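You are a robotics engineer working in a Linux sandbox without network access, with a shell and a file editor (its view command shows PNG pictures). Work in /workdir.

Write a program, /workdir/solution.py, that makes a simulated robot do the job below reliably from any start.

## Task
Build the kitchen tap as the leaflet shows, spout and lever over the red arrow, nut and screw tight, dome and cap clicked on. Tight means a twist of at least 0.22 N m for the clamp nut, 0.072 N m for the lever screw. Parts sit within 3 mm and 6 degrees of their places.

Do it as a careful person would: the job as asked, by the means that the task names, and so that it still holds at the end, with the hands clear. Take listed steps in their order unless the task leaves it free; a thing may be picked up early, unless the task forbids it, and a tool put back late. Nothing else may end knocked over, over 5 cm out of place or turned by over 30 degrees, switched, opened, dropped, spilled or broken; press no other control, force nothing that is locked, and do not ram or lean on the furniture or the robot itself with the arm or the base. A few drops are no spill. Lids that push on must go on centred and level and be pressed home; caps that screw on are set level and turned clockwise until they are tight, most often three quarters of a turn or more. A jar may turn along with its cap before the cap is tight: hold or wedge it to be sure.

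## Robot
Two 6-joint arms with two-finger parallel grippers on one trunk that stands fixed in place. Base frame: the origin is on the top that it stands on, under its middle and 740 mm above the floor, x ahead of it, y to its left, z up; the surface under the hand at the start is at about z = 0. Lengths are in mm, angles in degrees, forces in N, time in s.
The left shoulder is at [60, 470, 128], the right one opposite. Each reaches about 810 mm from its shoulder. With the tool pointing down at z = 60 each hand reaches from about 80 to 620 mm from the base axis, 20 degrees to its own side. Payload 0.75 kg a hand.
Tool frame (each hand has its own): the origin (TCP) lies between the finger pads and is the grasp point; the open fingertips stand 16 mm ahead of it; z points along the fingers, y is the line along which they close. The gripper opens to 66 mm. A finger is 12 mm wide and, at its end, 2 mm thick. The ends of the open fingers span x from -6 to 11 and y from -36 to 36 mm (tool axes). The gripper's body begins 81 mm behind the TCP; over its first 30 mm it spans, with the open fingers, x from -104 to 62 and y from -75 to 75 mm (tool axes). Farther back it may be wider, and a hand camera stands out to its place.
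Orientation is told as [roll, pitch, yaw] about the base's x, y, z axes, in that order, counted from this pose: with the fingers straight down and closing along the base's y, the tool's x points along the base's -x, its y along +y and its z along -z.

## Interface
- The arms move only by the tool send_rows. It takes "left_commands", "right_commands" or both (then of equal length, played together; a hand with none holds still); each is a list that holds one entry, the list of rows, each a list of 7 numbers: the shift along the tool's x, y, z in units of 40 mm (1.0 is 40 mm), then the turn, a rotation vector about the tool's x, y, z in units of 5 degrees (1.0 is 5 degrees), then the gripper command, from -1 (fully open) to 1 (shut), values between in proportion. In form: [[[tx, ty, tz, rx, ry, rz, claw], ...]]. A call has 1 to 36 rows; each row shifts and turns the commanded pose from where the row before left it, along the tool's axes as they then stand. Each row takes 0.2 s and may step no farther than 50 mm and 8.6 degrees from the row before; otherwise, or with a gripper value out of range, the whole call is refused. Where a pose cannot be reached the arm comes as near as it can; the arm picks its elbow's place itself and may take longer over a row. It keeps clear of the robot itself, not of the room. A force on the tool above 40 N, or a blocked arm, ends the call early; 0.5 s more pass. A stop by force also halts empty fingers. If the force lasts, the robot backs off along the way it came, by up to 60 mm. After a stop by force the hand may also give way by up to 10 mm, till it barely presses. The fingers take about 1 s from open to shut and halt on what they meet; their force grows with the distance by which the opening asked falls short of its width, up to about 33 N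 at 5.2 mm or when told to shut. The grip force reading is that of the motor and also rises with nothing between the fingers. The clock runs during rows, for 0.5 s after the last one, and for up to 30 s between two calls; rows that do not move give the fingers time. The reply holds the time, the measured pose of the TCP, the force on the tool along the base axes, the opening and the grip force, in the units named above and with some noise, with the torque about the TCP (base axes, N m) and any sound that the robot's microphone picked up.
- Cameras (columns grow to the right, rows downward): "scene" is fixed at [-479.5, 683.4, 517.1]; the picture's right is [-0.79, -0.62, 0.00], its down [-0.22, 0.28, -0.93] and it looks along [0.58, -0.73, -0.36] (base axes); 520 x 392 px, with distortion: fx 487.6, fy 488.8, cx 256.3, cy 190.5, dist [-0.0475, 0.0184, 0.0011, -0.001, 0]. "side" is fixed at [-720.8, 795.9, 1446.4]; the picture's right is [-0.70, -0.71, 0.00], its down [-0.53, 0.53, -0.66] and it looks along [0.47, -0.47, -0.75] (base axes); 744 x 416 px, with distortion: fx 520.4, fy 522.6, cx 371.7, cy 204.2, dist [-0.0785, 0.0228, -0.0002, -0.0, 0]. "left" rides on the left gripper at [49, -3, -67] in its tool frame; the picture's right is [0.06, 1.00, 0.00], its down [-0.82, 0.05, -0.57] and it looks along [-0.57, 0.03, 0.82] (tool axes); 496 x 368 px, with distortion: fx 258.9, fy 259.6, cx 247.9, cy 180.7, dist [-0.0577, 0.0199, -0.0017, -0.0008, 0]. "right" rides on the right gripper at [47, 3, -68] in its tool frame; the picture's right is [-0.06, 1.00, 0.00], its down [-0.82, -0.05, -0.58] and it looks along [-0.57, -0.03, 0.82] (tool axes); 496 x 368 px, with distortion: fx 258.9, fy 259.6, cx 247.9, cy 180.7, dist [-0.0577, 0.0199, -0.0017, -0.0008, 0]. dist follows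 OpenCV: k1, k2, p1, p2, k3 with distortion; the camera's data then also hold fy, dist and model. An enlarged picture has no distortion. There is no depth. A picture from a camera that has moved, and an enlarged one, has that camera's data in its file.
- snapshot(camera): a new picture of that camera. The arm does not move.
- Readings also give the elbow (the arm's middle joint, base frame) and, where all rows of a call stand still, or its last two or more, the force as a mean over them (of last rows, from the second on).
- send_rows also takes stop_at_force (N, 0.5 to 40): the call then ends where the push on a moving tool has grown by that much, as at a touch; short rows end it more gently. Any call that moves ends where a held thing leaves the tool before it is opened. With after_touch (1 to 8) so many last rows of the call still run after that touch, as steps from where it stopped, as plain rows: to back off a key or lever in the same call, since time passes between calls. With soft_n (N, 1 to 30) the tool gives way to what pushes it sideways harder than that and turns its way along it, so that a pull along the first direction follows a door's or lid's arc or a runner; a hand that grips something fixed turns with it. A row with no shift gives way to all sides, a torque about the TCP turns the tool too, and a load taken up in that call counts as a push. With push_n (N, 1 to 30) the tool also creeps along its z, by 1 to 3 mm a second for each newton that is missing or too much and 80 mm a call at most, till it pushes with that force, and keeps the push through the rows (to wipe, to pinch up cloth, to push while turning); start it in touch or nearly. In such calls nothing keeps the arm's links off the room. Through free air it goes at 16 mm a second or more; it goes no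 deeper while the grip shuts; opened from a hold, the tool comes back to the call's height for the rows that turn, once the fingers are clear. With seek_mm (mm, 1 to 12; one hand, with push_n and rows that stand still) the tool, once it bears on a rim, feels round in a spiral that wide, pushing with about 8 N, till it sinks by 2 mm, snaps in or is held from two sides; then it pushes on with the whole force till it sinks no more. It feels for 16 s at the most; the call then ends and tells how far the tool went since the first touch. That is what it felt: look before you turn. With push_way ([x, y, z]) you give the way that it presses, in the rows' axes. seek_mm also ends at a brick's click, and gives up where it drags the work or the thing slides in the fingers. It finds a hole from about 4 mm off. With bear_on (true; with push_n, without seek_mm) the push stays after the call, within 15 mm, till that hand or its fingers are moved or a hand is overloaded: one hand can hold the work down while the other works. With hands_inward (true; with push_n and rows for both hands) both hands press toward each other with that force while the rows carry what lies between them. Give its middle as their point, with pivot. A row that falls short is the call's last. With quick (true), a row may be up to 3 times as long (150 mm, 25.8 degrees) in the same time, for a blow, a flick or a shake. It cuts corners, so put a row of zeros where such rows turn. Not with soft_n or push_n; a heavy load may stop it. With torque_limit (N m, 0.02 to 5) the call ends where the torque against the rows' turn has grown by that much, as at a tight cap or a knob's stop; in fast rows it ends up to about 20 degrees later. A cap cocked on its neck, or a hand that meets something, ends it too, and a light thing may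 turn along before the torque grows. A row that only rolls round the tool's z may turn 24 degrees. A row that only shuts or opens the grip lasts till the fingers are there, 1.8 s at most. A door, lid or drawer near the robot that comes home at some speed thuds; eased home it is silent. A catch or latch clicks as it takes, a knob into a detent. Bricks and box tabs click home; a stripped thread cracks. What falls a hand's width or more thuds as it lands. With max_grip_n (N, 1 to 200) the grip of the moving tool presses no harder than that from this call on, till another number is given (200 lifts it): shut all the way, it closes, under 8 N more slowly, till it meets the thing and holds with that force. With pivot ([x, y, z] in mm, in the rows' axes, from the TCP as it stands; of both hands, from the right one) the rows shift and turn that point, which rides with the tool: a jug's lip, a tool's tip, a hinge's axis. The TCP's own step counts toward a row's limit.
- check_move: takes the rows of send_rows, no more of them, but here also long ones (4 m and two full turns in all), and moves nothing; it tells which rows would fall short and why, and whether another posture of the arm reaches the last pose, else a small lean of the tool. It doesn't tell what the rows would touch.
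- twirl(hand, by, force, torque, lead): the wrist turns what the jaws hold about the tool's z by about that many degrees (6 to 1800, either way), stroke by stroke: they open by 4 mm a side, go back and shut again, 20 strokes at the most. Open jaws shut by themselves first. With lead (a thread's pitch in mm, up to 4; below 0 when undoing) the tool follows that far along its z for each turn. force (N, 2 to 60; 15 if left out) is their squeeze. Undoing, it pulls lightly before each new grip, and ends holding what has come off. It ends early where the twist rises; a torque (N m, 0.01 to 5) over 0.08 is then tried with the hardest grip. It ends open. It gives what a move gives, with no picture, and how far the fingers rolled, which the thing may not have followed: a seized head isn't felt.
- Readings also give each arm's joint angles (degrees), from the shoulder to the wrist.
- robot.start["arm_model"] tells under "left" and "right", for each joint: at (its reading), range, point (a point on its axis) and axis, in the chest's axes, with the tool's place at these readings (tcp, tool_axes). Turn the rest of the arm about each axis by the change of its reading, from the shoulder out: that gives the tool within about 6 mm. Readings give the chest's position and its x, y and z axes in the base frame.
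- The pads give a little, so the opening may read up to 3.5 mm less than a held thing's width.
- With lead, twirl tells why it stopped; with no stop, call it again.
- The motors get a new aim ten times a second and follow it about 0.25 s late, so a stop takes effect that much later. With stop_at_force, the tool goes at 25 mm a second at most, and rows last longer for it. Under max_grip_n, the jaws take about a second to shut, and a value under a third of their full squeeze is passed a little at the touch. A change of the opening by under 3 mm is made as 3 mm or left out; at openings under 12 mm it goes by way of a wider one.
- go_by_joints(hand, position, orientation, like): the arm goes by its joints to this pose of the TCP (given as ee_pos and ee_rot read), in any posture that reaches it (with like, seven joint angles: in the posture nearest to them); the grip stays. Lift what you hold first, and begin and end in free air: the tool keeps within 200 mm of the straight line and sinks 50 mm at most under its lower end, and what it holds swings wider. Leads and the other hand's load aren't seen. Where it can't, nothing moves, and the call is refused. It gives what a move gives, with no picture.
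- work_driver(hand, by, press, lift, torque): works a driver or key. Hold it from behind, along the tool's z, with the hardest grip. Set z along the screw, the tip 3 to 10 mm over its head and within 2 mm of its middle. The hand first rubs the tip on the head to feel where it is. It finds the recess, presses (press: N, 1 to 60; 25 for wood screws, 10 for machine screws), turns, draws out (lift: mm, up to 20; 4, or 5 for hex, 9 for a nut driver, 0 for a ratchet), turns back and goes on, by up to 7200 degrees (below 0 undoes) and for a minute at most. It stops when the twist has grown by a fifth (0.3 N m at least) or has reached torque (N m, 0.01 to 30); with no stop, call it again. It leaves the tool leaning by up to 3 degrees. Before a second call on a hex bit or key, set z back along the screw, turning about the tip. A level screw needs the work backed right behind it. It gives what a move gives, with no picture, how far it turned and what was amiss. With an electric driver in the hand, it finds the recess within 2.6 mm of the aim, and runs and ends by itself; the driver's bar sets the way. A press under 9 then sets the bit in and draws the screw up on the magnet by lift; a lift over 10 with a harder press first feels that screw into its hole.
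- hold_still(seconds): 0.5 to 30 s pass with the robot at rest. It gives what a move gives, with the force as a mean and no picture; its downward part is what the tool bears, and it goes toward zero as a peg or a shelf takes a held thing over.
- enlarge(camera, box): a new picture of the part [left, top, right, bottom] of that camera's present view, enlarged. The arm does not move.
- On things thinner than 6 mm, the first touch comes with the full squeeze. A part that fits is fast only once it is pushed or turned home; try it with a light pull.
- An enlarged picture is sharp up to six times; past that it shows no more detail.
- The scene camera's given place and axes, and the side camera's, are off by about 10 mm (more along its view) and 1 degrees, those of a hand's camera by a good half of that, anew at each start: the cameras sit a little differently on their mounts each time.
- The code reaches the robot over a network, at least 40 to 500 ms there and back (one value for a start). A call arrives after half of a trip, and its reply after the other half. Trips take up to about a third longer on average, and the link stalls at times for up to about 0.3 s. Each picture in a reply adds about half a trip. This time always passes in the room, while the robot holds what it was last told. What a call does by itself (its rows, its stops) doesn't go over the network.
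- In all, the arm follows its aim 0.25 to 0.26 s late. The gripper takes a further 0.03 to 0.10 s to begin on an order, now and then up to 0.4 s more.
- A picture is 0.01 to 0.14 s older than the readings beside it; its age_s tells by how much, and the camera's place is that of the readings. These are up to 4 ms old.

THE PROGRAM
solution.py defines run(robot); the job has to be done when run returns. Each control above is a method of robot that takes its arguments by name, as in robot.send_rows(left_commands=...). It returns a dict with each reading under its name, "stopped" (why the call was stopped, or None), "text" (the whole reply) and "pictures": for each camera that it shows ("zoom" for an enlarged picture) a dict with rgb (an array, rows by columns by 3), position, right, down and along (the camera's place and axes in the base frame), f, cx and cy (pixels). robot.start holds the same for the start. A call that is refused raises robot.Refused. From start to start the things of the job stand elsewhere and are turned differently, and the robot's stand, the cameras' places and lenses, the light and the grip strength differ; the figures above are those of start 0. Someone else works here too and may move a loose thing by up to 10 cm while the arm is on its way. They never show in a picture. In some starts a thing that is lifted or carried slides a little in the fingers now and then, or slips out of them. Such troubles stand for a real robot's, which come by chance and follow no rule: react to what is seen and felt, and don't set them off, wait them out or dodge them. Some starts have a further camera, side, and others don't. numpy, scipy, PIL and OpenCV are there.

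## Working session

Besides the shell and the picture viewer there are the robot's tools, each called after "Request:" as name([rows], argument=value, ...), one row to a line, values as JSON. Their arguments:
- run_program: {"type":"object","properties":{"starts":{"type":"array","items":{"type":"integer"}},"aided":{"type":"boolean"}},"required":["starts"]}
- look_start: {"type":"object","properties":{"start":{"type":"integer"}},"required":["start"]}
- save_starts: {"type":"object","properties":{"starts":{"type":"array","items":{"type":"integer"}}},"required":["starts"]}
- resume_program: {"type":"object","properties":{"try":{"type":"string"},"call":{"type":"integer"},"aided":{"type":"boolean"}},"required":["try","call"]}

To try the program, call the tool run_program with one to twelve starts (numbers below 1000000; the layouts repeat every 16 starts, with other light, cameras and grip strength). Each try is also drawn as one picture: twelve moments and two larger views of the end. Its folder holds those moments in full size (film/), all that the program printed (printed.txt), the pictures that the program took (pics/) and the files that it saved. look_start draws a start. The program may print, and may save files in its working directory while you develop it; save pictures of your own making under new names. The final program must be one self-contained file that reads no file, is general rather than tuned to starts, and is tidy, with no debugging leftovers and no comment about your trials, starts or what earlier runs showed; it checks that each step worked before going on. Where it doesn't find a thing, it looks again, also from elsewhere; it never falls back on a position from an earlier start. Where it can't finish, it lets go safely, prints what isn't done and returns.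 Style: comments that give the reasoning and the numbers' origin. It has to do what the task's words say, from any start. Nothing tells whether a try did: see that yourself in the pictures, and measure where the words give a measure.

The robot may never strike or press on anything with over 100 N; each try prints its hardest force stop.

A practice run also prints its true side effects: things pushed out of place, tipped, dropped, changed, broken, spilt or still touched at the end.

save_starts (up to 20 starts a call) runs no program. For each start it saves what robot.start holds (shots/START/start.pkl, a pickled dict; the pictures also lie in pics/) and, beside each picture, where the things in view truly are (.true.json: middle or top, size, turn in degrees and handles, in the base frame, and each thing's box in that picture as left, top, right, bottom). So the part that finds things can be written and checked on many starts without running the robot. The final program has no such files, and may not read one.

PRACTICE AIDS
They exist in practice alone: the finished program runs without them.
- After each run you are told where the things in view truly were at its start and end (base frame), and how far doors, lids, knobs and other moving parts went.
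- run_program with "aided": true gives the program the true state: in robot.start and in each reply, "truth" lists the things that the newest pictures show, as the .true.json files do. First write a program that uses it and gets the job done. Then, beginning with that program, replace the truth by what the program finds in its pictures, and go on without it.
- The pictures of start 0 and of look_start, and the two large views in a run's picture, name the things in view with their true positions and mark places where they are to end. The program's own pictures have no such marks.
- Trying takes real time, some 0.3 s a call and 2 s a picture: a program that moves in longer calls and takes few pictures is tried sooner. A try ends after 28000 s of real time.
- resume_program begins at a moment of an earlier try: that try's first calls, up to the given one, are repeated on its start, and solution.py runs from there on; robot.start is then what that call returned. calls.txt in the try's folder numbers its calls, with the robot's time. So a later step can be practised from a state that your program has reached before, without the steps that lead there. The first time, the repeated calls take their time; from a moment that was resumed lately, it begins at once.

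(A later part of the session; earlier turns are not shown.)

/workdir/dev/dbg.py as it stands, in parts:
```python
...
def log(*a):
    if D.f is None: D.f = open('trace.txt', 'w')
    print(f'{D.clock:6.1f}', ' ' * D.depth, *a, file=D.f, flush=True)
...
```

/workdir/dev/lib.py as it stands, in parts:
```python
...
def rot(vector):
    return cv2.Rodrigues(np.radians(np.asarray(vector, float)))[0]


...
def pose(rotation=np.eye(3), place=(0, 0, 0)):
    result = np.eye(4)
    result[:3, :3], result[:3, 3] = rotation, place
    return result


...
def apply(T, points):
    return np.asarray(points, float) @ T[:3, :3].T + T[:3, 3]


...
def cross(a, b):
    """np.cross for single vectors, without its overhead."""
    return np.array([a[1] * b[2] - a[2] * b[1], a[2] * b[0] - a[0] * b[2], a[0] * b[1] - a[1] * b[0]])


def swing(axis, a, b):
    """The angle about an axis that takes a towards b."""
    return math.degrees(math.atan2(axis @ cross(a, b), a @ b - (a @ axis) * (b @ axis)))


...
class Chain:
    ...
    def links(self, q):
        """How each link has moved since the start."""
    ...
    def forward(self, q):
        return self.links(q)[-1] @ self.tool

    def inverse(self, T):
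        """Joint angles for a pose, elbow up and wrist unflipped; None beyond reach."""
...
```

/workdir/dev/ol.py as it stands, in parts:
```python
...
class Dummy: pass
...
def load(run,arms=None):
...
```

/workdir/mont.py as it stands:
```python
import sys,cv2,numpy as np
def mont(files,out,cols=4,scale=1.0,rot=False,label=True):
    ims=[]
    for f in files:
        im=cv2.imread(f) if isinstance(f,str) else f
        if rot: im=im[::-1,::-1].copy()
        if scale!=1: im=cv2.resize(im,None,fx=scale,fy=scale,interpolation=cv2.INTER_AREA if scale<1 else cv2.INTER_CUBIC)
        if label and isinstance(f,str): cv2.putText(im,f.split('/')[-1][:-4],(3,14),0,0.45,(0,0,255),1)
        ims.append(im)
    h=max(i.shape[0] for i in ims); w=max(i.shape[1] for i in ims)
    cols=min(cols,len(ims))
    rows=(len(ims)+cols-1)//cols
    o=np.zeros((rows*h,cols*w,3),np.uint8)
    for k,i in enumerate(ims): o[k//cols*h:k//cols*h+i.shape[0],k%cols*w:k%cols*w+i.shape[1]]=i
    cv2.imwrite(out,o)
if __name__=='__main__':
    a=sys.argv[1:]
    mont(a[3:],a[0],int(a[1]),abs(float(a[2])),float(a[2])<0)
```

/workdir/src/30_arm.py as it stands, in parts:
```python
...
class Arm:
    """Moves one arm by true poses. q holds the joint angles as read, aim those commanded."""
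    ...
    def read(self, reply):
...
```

View /workdir/runs/011_start16/film.png

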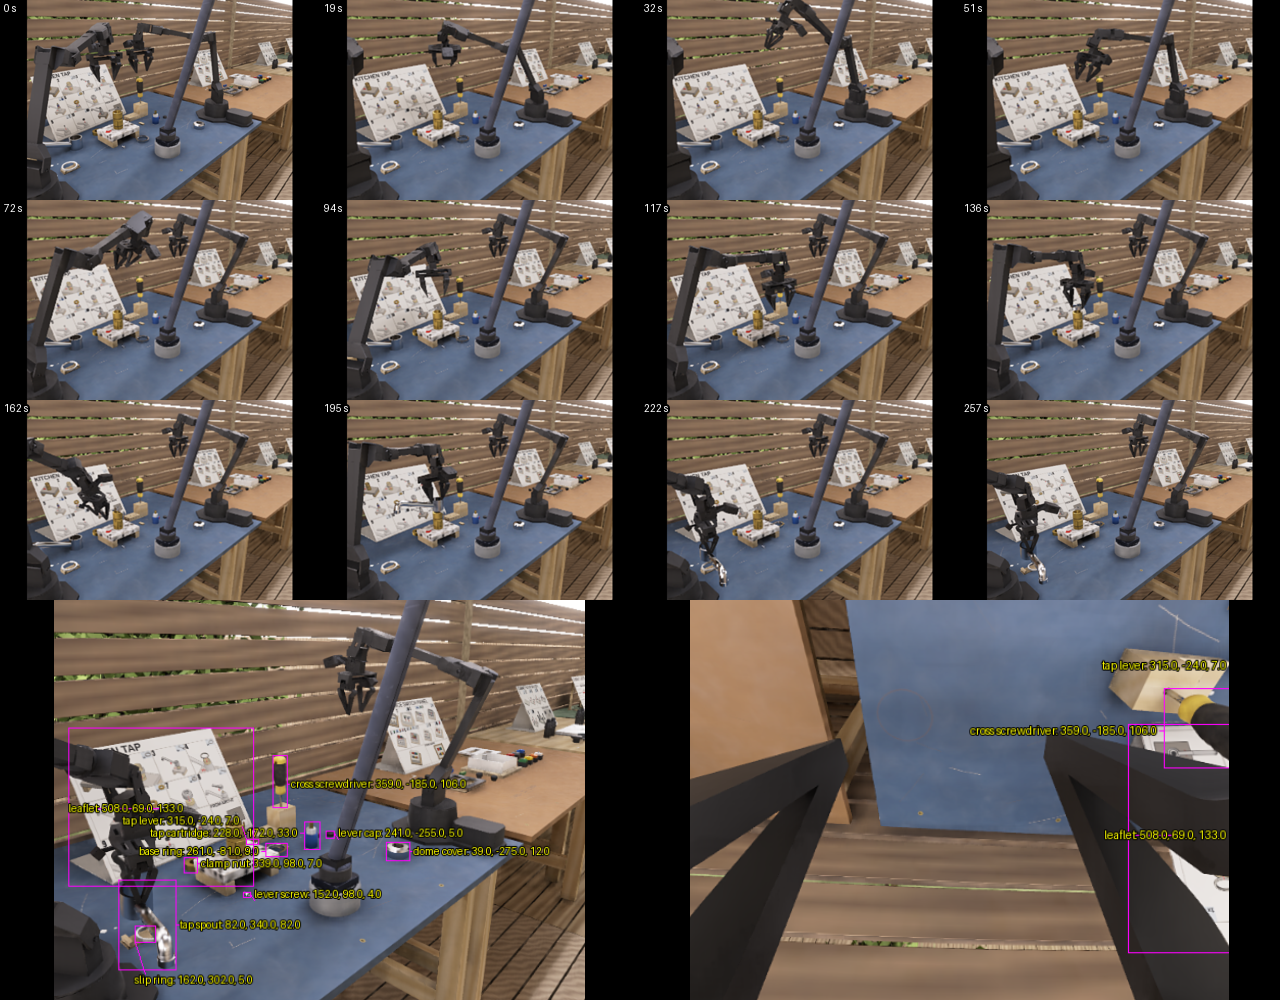

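```bash
cd /workdir && export OMP_NUM_THREADS=1; cat > dev/jt.py <<'EOF'
from ol import *
def joints(run,side='left'):
    L=pickle.load(open(run+'/log.pkl','rb')); rb=Dummy(); rb.start=L[0][2]; a=Arm(rb,side); C=a.chain.forward(a.q); out=[]
    for n,kw,r in L:
        if 'clock' not in r: continue
        a.read(r)
        if side+'_commands' in kw:
            for row in kw[side+'_commands'][0]: C=C@pose(rot(np.array(row[3:6])*5),np.array(row[:3])*40)
            out.append((r['clock'],a.chain.inverse(C),a.q.copy(),C,a.chain.forward(a.q),a.force,a.moment))
            if r['stopped']: C=a.chain.forward(a.q)
    return a,out
def torque(a,q,F,M):
    ls=a.chain.links(q); p=a.chain.forward(q)[:3,3]
    return np.array([(l[:3,:3]@ax)@(M+np.cross(p-apply(l,pt),F)/1000) for l,ax,pt in zip(ls,a.chain.axes,a.chain.points)])
if __name__=='__main__':
    a,o=joints(sys.argv[1]); t0,t1=map(float,sys.argv[2:4])
    f=lambda v,n=2:' '.join(f'{x:5.{n}f}' for x in v)
    for p,c in zip(o,o[1:]):
        if t0<=c[0]<=t1:
            d=c[4][:3,3]-a.chain.shoulder; R=rot(Z*swing(Z,X,d))
            print(f'{c[0]:5.0f} lead',f(c[1]-c[2]),'| dq',f(c[2]-p[2]),'| err',f(R.T@(c[4]-c[3])[:3,3],1),'| tq',f(-torque(a,c[2],c[5],c[6])))
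EOF
python3 dev/jt.py runs/011_start16 118 152; python3 dev/jt.py runs/011_start16 166 192
```

```text
  118 lead  0.12  0.93  0.51  0.44 -0.63  0.27 | dq  0.01  3.24  9.79 -0.04 -12.94  0.12 | err   1.1   2.4  10.3 | tq  0.07  1.44  1.10  0.07  0.09  0.03
  121 lead  0.09  0.87  0.35  0.43 -0.23  0.25 | dq  0.04  2.84  3.13  0.33 -5.51  0.15 | err   2.4   2.1   8.9 | tq  0.23  1.25  1.24  0.19  0.27  0.07
  122 lead  0.08  0.93  0.40  0.43 -0.34  0.14 | dq  0.05  0.64  0.92 -0.00 -1.56  0.15 | err   2.7   2.0   9.6 | tq  0.02  1.18  1.30  0.08  0.36  0.05
  123 lead  0.12  0.88  0.41  0.43 -0.28  0.18 | dq -0.03  0.27  0.29 -0.00 -0.56 -0.03 | err   2.9   2.3   9.2 | tq -0.32  1.22  1.45 -0.07  0.44  0.01
  124 lead  0.14  0.82  0.48  0.43 -0.28  0.21 | dq  0.00  0.80  0.56 -0.00 -1.36  0.01 | err   3.4   2.5   9.0 | tq -0.13  1.64  1.32 -0.00  0.18  0.03
  125 lead  0.17  0.84  0.64  0.42 -0.45  0.23 | dq  0.00  0.12  0.04 -0.00 -0.16  0.00 | err   3.8   2.7   9.9 | tq -0.15  1.28  1.10  0.00  0.15  0.05
  126 lead  0.20  0.79  0.52  0.42 -0.27  0.26 | dq -0.01  0.11  0.28 -0.00 -0.39 -0.01 | err   3.7   2.9   9.0 | tq  0.41  1.40  1.00  0.18  0.03 -0.02
  127 lead  0.13  0.67  0.53  0.57 -0.34  0.02 | dq  0.07  0.12 -0.00 -0.15  0.06  0.24 | err   3.2   2.8   8.0 | tq  0.22  2.70  1.71 -0.05  0.18  0.02
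  129 lead  0.13 -1.66 -0.36  0.54  0.05  0.03 | dq  0.01 -1.21 -2.36  0.05  6.42 -0.03 | err  -4.2   2.8 -15.4 | tq -0.35 -2.14 -1.27 -0.12  0.11  0.01
  136 lead -0.06 -0.96  0.97  0.34 -0.73 -0.11 | dq -12.44 -11.31 -5.39  0.20 14.81 -82.72 | err   2.1   0.8  -2.4 | tq -0.39  0.34  2.01 -0.13  1.28  0.01
  138 lead -0.09 -1.41  0.56  0.30 -0.41 -0.04 | dq -0.02 -0.09  2.86  0.31 -3.05 -0.17 | err   1.6   0.4  -8.1 | tq  0.03  0.15  2.45  0.05  1.66 -0.01
  139 lead  0.02 -1.28  0.23  0.11 -0.17  0.17 | dq -0.14 -0.64  0.74  0.23 -0.78 -0.18 | err   1.0   0.6  -8.8 | tq -0.06 -0.08  1.77 -0.01  1.30 -0.01
  140 lead  0.03 -1.22 -0.05  0.11  0.02  0.18 | dq  0.01 -0.03  0.04  0.00 -0.01  0.01 | err   0.5   0.6  -9.7 | tq  0.06 -1.01 -0.18  0.02  0.51 -0.03
  141 lead  0.02 -1.25 -0.15  0.12 -0.07  0.17 | dq  0.02  0.08 -0.16 -0.01  0.28  0.02 | err  -0.3   0.6 -10.5 | tq  0.65 -1.42 -1.21  0.27 -0.08  0.01
  142 lead  0.02 -1.15 -0.43  0.12  0.09  0.17 | dq  0.00 -0.00 -0.01 -0.00  0.02  0.00 | err  -0.9   0.6 -11.2 | tq -0.03 -1.74 -1.63 -0.02 -0.26 -0.03
  143 lead  0.05 -1.00 -0.39  0.12 -0.01  0.20 | dq -0.03 -0.05 -0.31  0.00  0.26 -0.03 | err  -1.2   0.9  -9.9 | tq -0.14 -1.66 -1.44 -0.08 -0.12 -0.01
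  144 lead  0.08 -0.88 -0.39  0.11 -0.06  0.23 | dq -0.00 -0.03  0.01  0.00 -0.08 -0.01 | err  -1.4   1.0  -8.9 | tq -0.33 -1.51 -1.55 -0.15 -0.35  0.02
  145 lead  0.07 -0.81 -0.09  0.11 -0.45  0.22 | dq  0.00 -0.00 -0.01 -0.00  0.02  0.00 | err  -1.5   1.0  -6.8 | tq -0.14 -0.87 -0.65 -0.10 -0.14 -0.02
  146 lead  0.01 -0.79  0.32  0.11 -0.71  0.16 | dq  0.05  0.05 -0.14  0.01 -0.12  0.05 | err  -0.7   0.5  -4.5 | tq -0.18 -0.64 -0.08 -0.08  0.11  0.03
  147 lead -0.01 -0.66  0.48  0.20 -0.71  0.13 | dq  0.01 -0.06  0.12 -0.09 -0.37  0.02 | err  -0.1   0.7  -2.7 | tq  0.18 -0.04  0.46  0.05  0.24 -0.03
  148 lead -0.01 -0.57  0.71  0.18 -0.66  0.13 | dq -0.01 -0.01  0.04  0.02 -0.43 -0.01 | err   1.1   0.6  -0.8 | tq  0.27  0.65  1.93  0.10  1.03 -0.02
  149 lead -0.01 -0.40  0.93  0.17 -0.77  0.13 | dq  0.00  0.00  0.49  0.01 -0.79 -0.01 | err   1.6   0.5   1.7 | tq -0.08  0.38  1.86 -0.07  1.10 -0.04
  150 lead  0.01 -0.38  0.81  0.16 -0.60  0.16 | dq -0.03  0.05  0.39  0.01 -0.54 -0.04 | err   1.7   0.7   1.2 | tq -0.31  1.74  2.65 -0.19  0.94 -0.04
  151 lead -0.02 -0.32  0.98  0.16 -0.75  0.12 | dq  0.03  0.02  0.11  0.00 -0.23  0.03 | err   1.9   0.4   2.5 | tq -0.35  2.78  3.27 -0.27  0.87 -0.01
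  152 lead -0.01 -0.24  1.04  0.15 -0.72  0.13 | dq -0.02 -0.01  0.21  0.01 -0.40 -0.02 | err   2.3   0.5   3.5 | tq -0.21  2.58  3.20 -0.19  0.93 -0.04
  166 lead  0.16  0.82 -0.25 -0.49  0.01  0.44 | dq -8.62  4.17 -4.02 -18.49 18.28 -88.32 | err  -1.2  -0.7   3.4 | tq -0.03 -0.34 -2.07 -0.06 -1.02 -0.03
  169 lead  0.26  0.85  0.74 -0.46 -0.67  0.62 | dq -0.25  3.04  1.71 -0.02 -5.02 -0.38 | err   2.7   0.1   8.3 | tq -0.31  0.83  1.14 -0.27  0.14 -0.07
  170 lead  0.42  0.96  0.56 -0.20 -0.34  0.59 | dq  0.01  1.48  1.68 -0.55 -3.04  0.27 | err   3.2   1.8   8.0 | tq  0.49  1.08  1.12  0.16  0.01 -0.04
  171 lead  0.57  0.99  0.63 -0.20 -0.39  0.74 | dq  0.04  0.27  0.32 -0.00 -0.59  0.04 | err   3.6   2.6   8.5 | tq  0.21  0.92  0.82  0.09 -0.10  0.00
  172 lead  0.55  1.07  0.49 -0.28 -0.19  0.76 | dq  0.19  0.06  0.35  0.07 -0.49  0.15 | err   3.5   2.3   8.2 | tq  0.43  0.82  1.27  0.15  0.24 -0.02
  173 lead  0.49  0.99  0.58 -0.20 -0.23  0.66 | dq  0.09  1.11  0.72 -0.08 -1.75  0.13 | err   4.2   2.2   8.1 | tq  0.05  0.68  0.68 -0.02 -0.02 -0.02
  174 lead  0.43  1.11  0.43 -0.20 -0.14  0.59 | dq  0.07  0.13  0.36 -0.00 -0.49  0.07 | err   3.7   1.8   8.1 | tq  0.24  1.40  1.26  0.14 -0.07  0.00
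  175 lead  0.40  1.25  0.38 -0.20 -0.18  0.57 | dq -0.01 -0.01  0.02  0.00 -0.00 -0.01 | err   3.4   1.7   8.7 | tq  0.24  1.53  1.47  0.17  0.04  0.00
  176 lead  0.37  1.35  0.35 -0.20 -0.21  0.54 | dq -0.00  0.03 -0.02 -0.00 -0.01 -0.00 | err   3.3   1.5   9.3 | tq -0.13  2.10  1.52 -0.06 -0.29 -0.06
  178 lead  0.32  0.93  0.34 -0.09 -0.21  0.43 | dq  0.04  0.42  0.01 -0.11 -0.00  0.11 | err   2.7   1.5   6.8 | tq  0.16  1.33  0.30 -0.06 -0.10  0.01
  180 lead  0.36 -1.21 -0.22 -0.21 -0.08  0.53 | dq -0.02 -2.28 -3.77  0.14  8.67 -0.14 | err  -2.5   1.4  -7.9 | tq  0.11 -2.08 -1.61 -0.03  0.36  0.04
  184 lead  0.37  0.55  0.18 -0.07 -0.51  0.41 | dq 20.98 13.98 -43.11  0.10 26.61 21.08 | err  -1.9   2.6   5.2 | tq  0.22 -0.44 -1.05 -0.03 -0.55  0.01
  186 lead  0.28  0.70  0.27  0.16 -0.11 -0.17 | dq  0.19  0.08  2.02  0.01 -2.83 -0.11 | err  -0.1   2.7   6.9 | tq  0.07  0.02  0.27 -0.07  0.26 -0.00
  187 lead  0.12  0.69  0.86  0.40 -0.66 -0.22 | dq  0.14  0.31  0.42 -0.02 -0.32 -0.56 | err   0.3   2.3   9.8 | tq -0.03  4.78  4.04 -0.10  0.58 -0.02
  188 lead  0.18  1.08  1.14  0.34 -0.79 -0.05 | dq -0.02 -0.41  0.62  0.06 -0.72 -0.13 | err   0.6   2.6  14.3 | tq  0.09  6.96  5.54 -0.06  0.56  0.04
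  189 lead  0.06  1.52  1.36  0.61 -0.83 -0.00 | dq  0.03 -0.07  0.10 -0.06 -0.16 -0.16 | err   1.0   2.6  18.8 | tq  0.27  8.32  6.51  0.10  0.63 -0.05
  190 lead  0.04  2.07  1.42  0.69 -0.70  0.20 | dq -0.09 -0.13  0.19  0.16 -0.22 -0.20 | err   1.3   2.7  23.3 | tq -0.01 10.18  7.51  0.09  0.40  0.05
  191 lead  0.02  2.64  1.45  0.79 -0.51  0.27 | dq -0.03 -0.06  0.09  0.03 -0.12  0.07 | err   1.7   2.9  27.8 | tq  0.63  9.12  6.53  0.36  0.46  0.05
  192 lead  0.17  3.22  1.44  0.58 -0.32  0.55 | dq -0.18 -0.02  0.05  0.32 -0.03 -0.19 | err   2.1   3.4  32.2 | tq  0.25 10.97  7.78  0.15  0.30  0.02
```

```bash
cd /workdir && wc -l src/*.py dev/*.py && cat build.py
```

```text
    13 src/00_head.py
    89 src/10_geometry.py
    60 src/20_chain.py
   176 src/30_arm.py
   214 src/40_vision.py
    65 src/45_shapes.py
   151 src/46_parts.py
   113 src/50_calib.py
    97 src/60_room.py
   106 src/70_cell.py
   114 src/80_handling.py
    32 dev/aid.py
    85 dev/base0.py
    93 dev/dbg.py
    32 dev/dims.py
    26 dev/e1.py
    14 dev/e2.py
    28 dev/e3.py
    13 dev/e4.py
    31 dev/e5.py
    21 dev/jt.py
  1198 dev/lib.py
    28 dev/off.py
    32 dev/ol.py
    93 dev/st1.py
    20 dev/st2.py
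    51 dev/st3.py
     3 dev/x1.py
    29 dev/x2.py
  3027 total
import sys,glob
src=''.join(open(f).read() for f in sorted(glob.glob('/workdir/src/*.py')))
open('/workdir/dev/lib.py','w').write(src)
open('/workdir/solution.py','w').write(src+''.join('\n'+open('/workdir/dev/'+f).read() for f in sys.argv[1:]))
```

```bash
cd /workdir && cat src/00_head.py src/10_geometry.py src/20_chain.py src/30_arm.py
```

```text
"""Builds the kitchen tap."""
import collections
import copy
import functools
import itertools
import math
import re

import cv2
import numpy as np
from scipy import ndimage
from scipy.spatial import cKDTree
from scipy.spatial.transform import Rotation


# ---------------------------------------------------------------- geometry
# Poses are 4x4 matrices, lengths mm, angles degrees.

X, Y, Z = np.eye(3)


def unit(v):
    return v / np.maximum(np.linalg.norm(v, axis=-1, keepdims=True), 1e-9)


def wrap(angle, period=360):
    return (angle + period / 2) % period - period / 2


def rot(vector):
    return cv2.Rodrigues(np.radians(np.asarray(vector, float)))[0]


def rotvec(matrix):
    sine = (matrix[[2, 0, 1], [1, 2, 0]] - matrix[[1, 2, 0], [2, 0, 1]]) / 2
    size = max(math.sqrt(sine @ sine), 1e-12)
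    return sine / size * math.degrees(math.atan2(size, (matrix[:3, :3].trace() - 1) / 2))


def pose(rotation=np.eye(3), place=(0, 0, 0)):
    result = np.eye(4)
    result[:3, :3], result[:3, 3] = rotation, place
    return result


def shift(place):
    return pose(place=place)


def turn(vector):
    return pose(rot(vector))


def inv(T):
    return pose(T[:3, :3].T, -T[:3, :3].T @ T[:3, 3])


def apply(T, points):
    return np.asarray(points, float) @ T[:3, :3].T + T[:3, 3]


def from_six(six):
    return pose(rot(six[:3]), six[3:])


def to_six(T):
    return np.r_[rotvec(T), T[:3, 3]]


def heading(T):
    return math.degrees(math.atan2(T[1, 0], T[0, 0]))


def lean(T):
    return math.degrees(math.acos(np.clip(T[2, 2], -1, 1)))


def compass(angles):
    a = np.radians(angles)
    return np.stack([np.cos(a), np.sin(a), np.zeros_like(a)], -1)


def cross(a, b):
    """np.cross for single vectors, without its overhead."""
    return np.array([a[1] * b[2] - a[2] * b[1], a[2] * b[0] - a[0] * b[2], a[0] * b[1] - a[1] * b[0]])


def swing(axis, a, b):
    """The angle about an axis that takes a towards b."""
    return math.degrees(math.atan2(axis @ cross(a, b), a @ b - (a @ axis) * (b @ axis)))


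def jacobian(function, x, step=1e-3):
    value = function(x)
    return value, np.array([(function(x + e * step) - value) / step for e in np.eye(len(x))]).T


DOWN = turn(180 * Y)  # the tool's orientation at roll, pitch, yaw = 0


class Trouble(Exception):
    """A step did not work out; its caller may try again in another way."""


# ---------------------------------------------------------------- kinematics

JOINTS = [0, 1, 3, 4, 5, 6]  # the third of the seven reported angles is a dummy


class Chain:
    """An arm as its motors report it: waist, shoulder, elbow and a spherical wrist."""

    def __init__(self, start, side):
        model = start["arm_model"][side]
        chest = pose(np.array(start["chest axes"]).T, start["chest position"])
        self.home = np.array(model["at"])[JOINTS]
        self.low, self.high = np.array(model["range"])[JOINTS].T
        self.points = apply(chest, np.array(model["point"])[JOINTS])
        self.axes = unit(np.array(model["axis"])[JOINTS] @ chest[:3, :3].T)
        tool = chest @ pose(np.array(model["tool_axes"]).T, model["tcp"])
        self.tool = pose(Rotation.from_matrix(tool[:3, :3]).as_matrix(), tool[:3, 3])
        self.shoulder = self.points[1]
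        self.wrist_in_tool = apply(inv(self.tool), self.points[4])

    def links(self, q):
        """How each link has moved since the start."""
        moved, result = np.eye(4), []
        for axis, point, angle in zip(self.axes, self.points, q - self.home):
            R = rot(axis * angle)
            moved = moved @ pose(R, point - R @ point)
            result.append(moved)
        return result

    def forward(self, q):
        return self.links(q)[-1] @ self.tool

    def inverse(self, T):
        """Joint angles for a pose, elbow up and wrist unflipped; None beyond reach."""
        a = self.axes
        upper, fore = self.points[2] - self.shoulder, self.points[4] - self.points[2]
        wrist = apply(T, self.wrist_in_tool) - self.shoulder
        bend = (wrist @ wrist - upper @ upper - fore @ fore) / (2 * math.sqrt((upper @ upper) * (fore @ fore)))
        if abs(bend) > 1:
            return None
        d = np.zeros(6)
        d[0] = swing(a[0], upper + fore, wrist)
        d[2] = math.degrees(math.acos(bend)) - swing(a[2], upper, fore)
        waist, elbow = rot(a[0] * d[0]), rot(a[2] * d[2])
        d[1] = swing(a[1], upper + elbow @ fore, waist.T @ wrist)
        rest = (waist @ rot(a[1] * d[1]) @ elbow).T @ T[:3, :3] @ self.tool[:3, :3].T
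        d[4] = math.degrees(math.acos(np.clip(a[3] @ rest @ self.tool[:3, 2], -1, 1)))
        at_home = swing(a[4], a[3], self.tool[:3, 2])
        d[4] = math.copysign(d[4], at_home) - at_home
        pitch = rot(a[4] * d[4])
        d[3] = swing(a[3], pitch @ a[5], rest @ a[5])
        d[5] = swing(a[5], a[4], (rot(a[3] * d[3]) @ pitch).T @ rest @ a[4])
        return wrap(self.home + d)

    def allows(self, q, spare=3.0):
        """Inside the joint ranges, and off the straight elbow (11 degrees) and the straight wrist."""
        return (q is not None and (q > self.low + spare).all() and (q < self.high - spare).all()
                and q[2] > 18 and q[4] > 14)


# ---------------------------------------------------------------- one arm

# What the readings do not know: the base's tilt and shift, the six joints' zero errors, and the
# camera's tilt and shift on its mount. These are their likely sizes, from the robot's description.
ERROR_SPREAD = np.array([0.6] * 3 + [4.0] * 3 + [1.2, 1.0, 1.0, 3.0, 2.5, 3.0] + [0.6] * 3 + [6, 6, 12])
FULL_OPENING = 66.0
TIP = np.array([3.7, 0, 15.8])  # midway between the fingertips, which end a little off the tool's axis


def camera_pose(picture):
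    axes = np.array([picture["right"], picture["down"], picture["along"]]).T
    return pose(Rotation.from_matrix(axes).as_matrix(), picture["position"])


class Arm:
    """Moves one arm by true poses. q holds the joint angles as read, aim those commanded."""

    def __init__(self, robot, side):
        self.robot, self.side = robot, side
        self.chain = Chain(robot.start, side)
        self.lens = robot.start["pictures"][side]
        self.told_mount = inv(self.chain.tool) @ camera_pose(self.lens)
        self.set_errors(np.zeros(len(ERROR_SPREAD)))
        self.read(robot.start)
        self.aim = self.q.copy()
        self.sag = np.zeros(6)  # how far the joints hang behind their command, on average
        self.opening = FULL_OPENING
        self.heard = ""
        self.part, self.held = None, None  # what is in the fingers, and its pose in the tool's frame

    def set_errors(self, errors):
        self.errors = errors
        self.base = shift(self.chain.shoulder) @ from_six(errors[:6]) @ shift(-self.chain.shoulder)
        self.zeros = errors[6:12]
        self.mount = self.told_mount @ from_six(errors[12:])

    def tool_at(self, q):
        return self.base @ self.chain.forward(q + self.zeros)

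    @property
    def tool(self):
        return self.tool_at(self.q)

    def solve(self, T, spare=3.0):
        """Joint readings at which the tool truly has this pose, or None."""
        q = self.chain.inverse(inv(self.base) @ T)
        q = None if q is None else q - self.zeros
        return q if self.chain.allows(q, spare) else None

    def joints_from(self, told):
        """Poses are reported finer than joint angles, except where the elbow is nearly straight."""
        q = self.chain.inverse(told)
        return q if q is not None and np.abs(q - self.q).max() < 3 else self.q

    def joints_of(self, picture):
        return self.joints_from(camera_pose(picture) @ inv(self.told_mount))

    def read(self, reply):
        side = self.side
        self.q = np.array(reply[side + "_joint angles"])[JOINTS]
        attitude = Rotation.from_euler("xyz", reply[side + "_ee_rot"], degrees=True).as_matrix()
        self.q = self.joints_from(pose(attitude, reply[side + "_ee_pos"]) @ DOWN)
        self.force = np.array(reply.get(side + "_mean force", reply[side + "_force"]))
        self.moment = np.array(reply[side + "_moment"])
        self.width = reply[side + "_width"]

    def steps(self, path):
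        poses = [self.chain.forward(q) for q in path]
        return np.array([to_six(inv(a) @ b) for a, b in zip(poses, poses[1:])])

    def send(self, aims, speed=40.0, rest=0, **options):
        """Command a line of joint angles at so many mm a row. Returns why it ended early, or None."""
        path = [self.aim]
        for aim in aims:
            last = path[-1]
            turns, shifts = np.linalg.norm(self.steps(np.linspace(last, aim, 9)).reshape(8, 2, 3), axis=2).max(0) * 8
            size = max(shifts, 5.5 * turns, 5.5 * np.abs(aim - last).max())
            count = max(1, math.ceil(size / speed))  # 40 mm go with 7.3 degrees, under a row's 50 and 8.6
            path += list(np.linspace(last, aim, count + 1)[1:])
        path += [path[-1]] * rest
        claw = 1 - 2 * self.opening / FULL_OPENING
        rows = [np.r_[step[3:] / 40, step[:3] / 5, claw].tolist() for step in self.steps(path)]
        for first in range(0, len(rows), 36):
            reply = self.robot.send_rows(**{self.side + "_commands": [rows[first:first + 36]]}, **options)
            self.read(reply)
            self.heard += " ".join(re.findall("click|crack|thud", reply["text"]))
            why = reply["stopped"] or ("out of reach" if "out of reach" in reply["text"] else None)
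            if why:
                self.aim = self.q.copy()  # the robot does the same
                return why
        self.aim = path[-1]
        return None

    def follow(self, path):
        """Go through these joint angles, in free air."""
        why = self.send([q + self.sag for q in path], 28 if self.part else 40)
        if why:
            raise Trouble(f"the {self.side} arm was stopped on its way: {why}")
        self.sag += 0.3 * (self.aim - self.q - self.sag) * [0, 1, 1, 0, 0, 0]

    def change_for(self, move, twist=(0, 0, 0), point=TIP):
        """The change of joint angles that shifts a point of the tool and turns the tool about it."""
        at = apply(self.tool, point)
        q = self.chain.inverse(inv(self.base) @ shift(at + move) @ turn(twist) @ shift(-at) @ self.tool)
        if q is None:
            raise Trouble(f"the {self.side} arm is at the end of its reach")
        return wrap(q - self.zeros - self.q)

    def nudge(self, move, twist=(0, 0, 0), point=TIP, speed=6.0, **options):
        return self.send([self.aim + self.change_for(move, twist, point)], speed, **options)

    def miss(self, T, point=TIP):
        return apply(T, point) - apply(self.tool, point), rotvec(T @ inv(self.tool))

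    def settle(self, T, point=TIP, across=0.5, upright=0.8, tries=16):
        """Correct the command until a point of the tool is within so many mm of where T has it.

        Friction leaves the height up to 20 mm of play, so the tool sinks to its goal from above,
        and only as fast as it gets centred.
        """
        for _ in range(tries):
            move, twist = self.miss(T, point)
            off, askew = math.hypot(*move[:2]), np.linalg.norm(twist)
            if off < across and abs(move[2]) < upright and askew < 1.0:
                return True
            if move[2] < 0:
                move[2] = min(0, move[2] + 2 * max(0, off - 1.5))
            self.nudge(move * [0.6, 0.6, 0.75], twist * 0.7 * (askew > 0.5), point)
        return False

    def sink(self, point, goal, force, step=3.0):
        """Lower a point of the tool to a height, or till it bears with that force. Returns its height.

        Friction blurs the force reading by 4 N, so the command's lead over the tool counts as well.
        """
        idle, lead, height = self.force[2], 0.0, apply(self.tool, point)[2]
        while height > goal and lead < force / 1.2 and (self.force[2] - idle < force or lead < 2):
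            down = min(step if lead < 2 else 2.0, height - goal + 0.5)
            if self.nudge(-Z * down, point=point, speed=4):
                break
            before, height = height, apply(self.tool, point)[2]
            lead = max(0.0, lead + down - (before - height))
        return height

    def grip(self, opening, rest=3, **options):
        self.opening = float(np.clip(opening, 0, FULL_OPENING))
        self.send([], rest=rest, **options)

    def resync(self):
        """After the robot's own routines the command is unknown; only this call sets it outright."""
        aim = self.q + self.sag
        T = self.chain.forward(aim)
        attitude = Rotation.from_matrix((T @ DOWN)[:3, :3]).as_euler("xyz", degrees=True)
        self.read(self.robot.go_by_joints(hand=self.side, position=T[:3, 3].tolist(), orientation=attitude.tolist(),
                                          like=np.insert(aim, 2, 0).tolist()))
        self.aim = aim

    def picture(self, low, high):
        """An enlarged picture of the view between two corners, given as shares of its size."""
        box = np.round(np.array([low, high]) * self.lens["rgb"].shape[1::-1]).astype(int)
        return View(self, self.robot.enlarge(camera=self.side, box=box.ravel().tolist())["pictures"]["zoom"])

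    def look(self, points, margin=10.0):
        """A picture enlarged on these points, with a margin in mm."""
        size = np.array(self.lens["rgb"].shape[1::-1])
        seen = apply(inv(self.tool @ self.mount), np.atleast_2d(points))
        depth = np.maximum(seen[:, 2:], 20)
        flat = seen[:, :2] / depth
        flat = flat * (1 + self.lens["dist"][0] * np.minimum((flat ** 2).sum(1, keepdims=True), 1))
        at, pad = [self.lens["cx"], self.lens["cy"]] + self.lens["f"] * flat, self.lens["f"] * margin / depth
        low, high = ((at - pad).min(0) / size).clip(0, 1), ((at + pad).max(0) / size).clip(0, 1)
        half = max((high - low).max(), 1 / 6) / 2  # no detail is gained past six times
        middle = np.clip((low + high) / 2, half, 1 - half)
        return self.picture(middle - half, middle + half)
```

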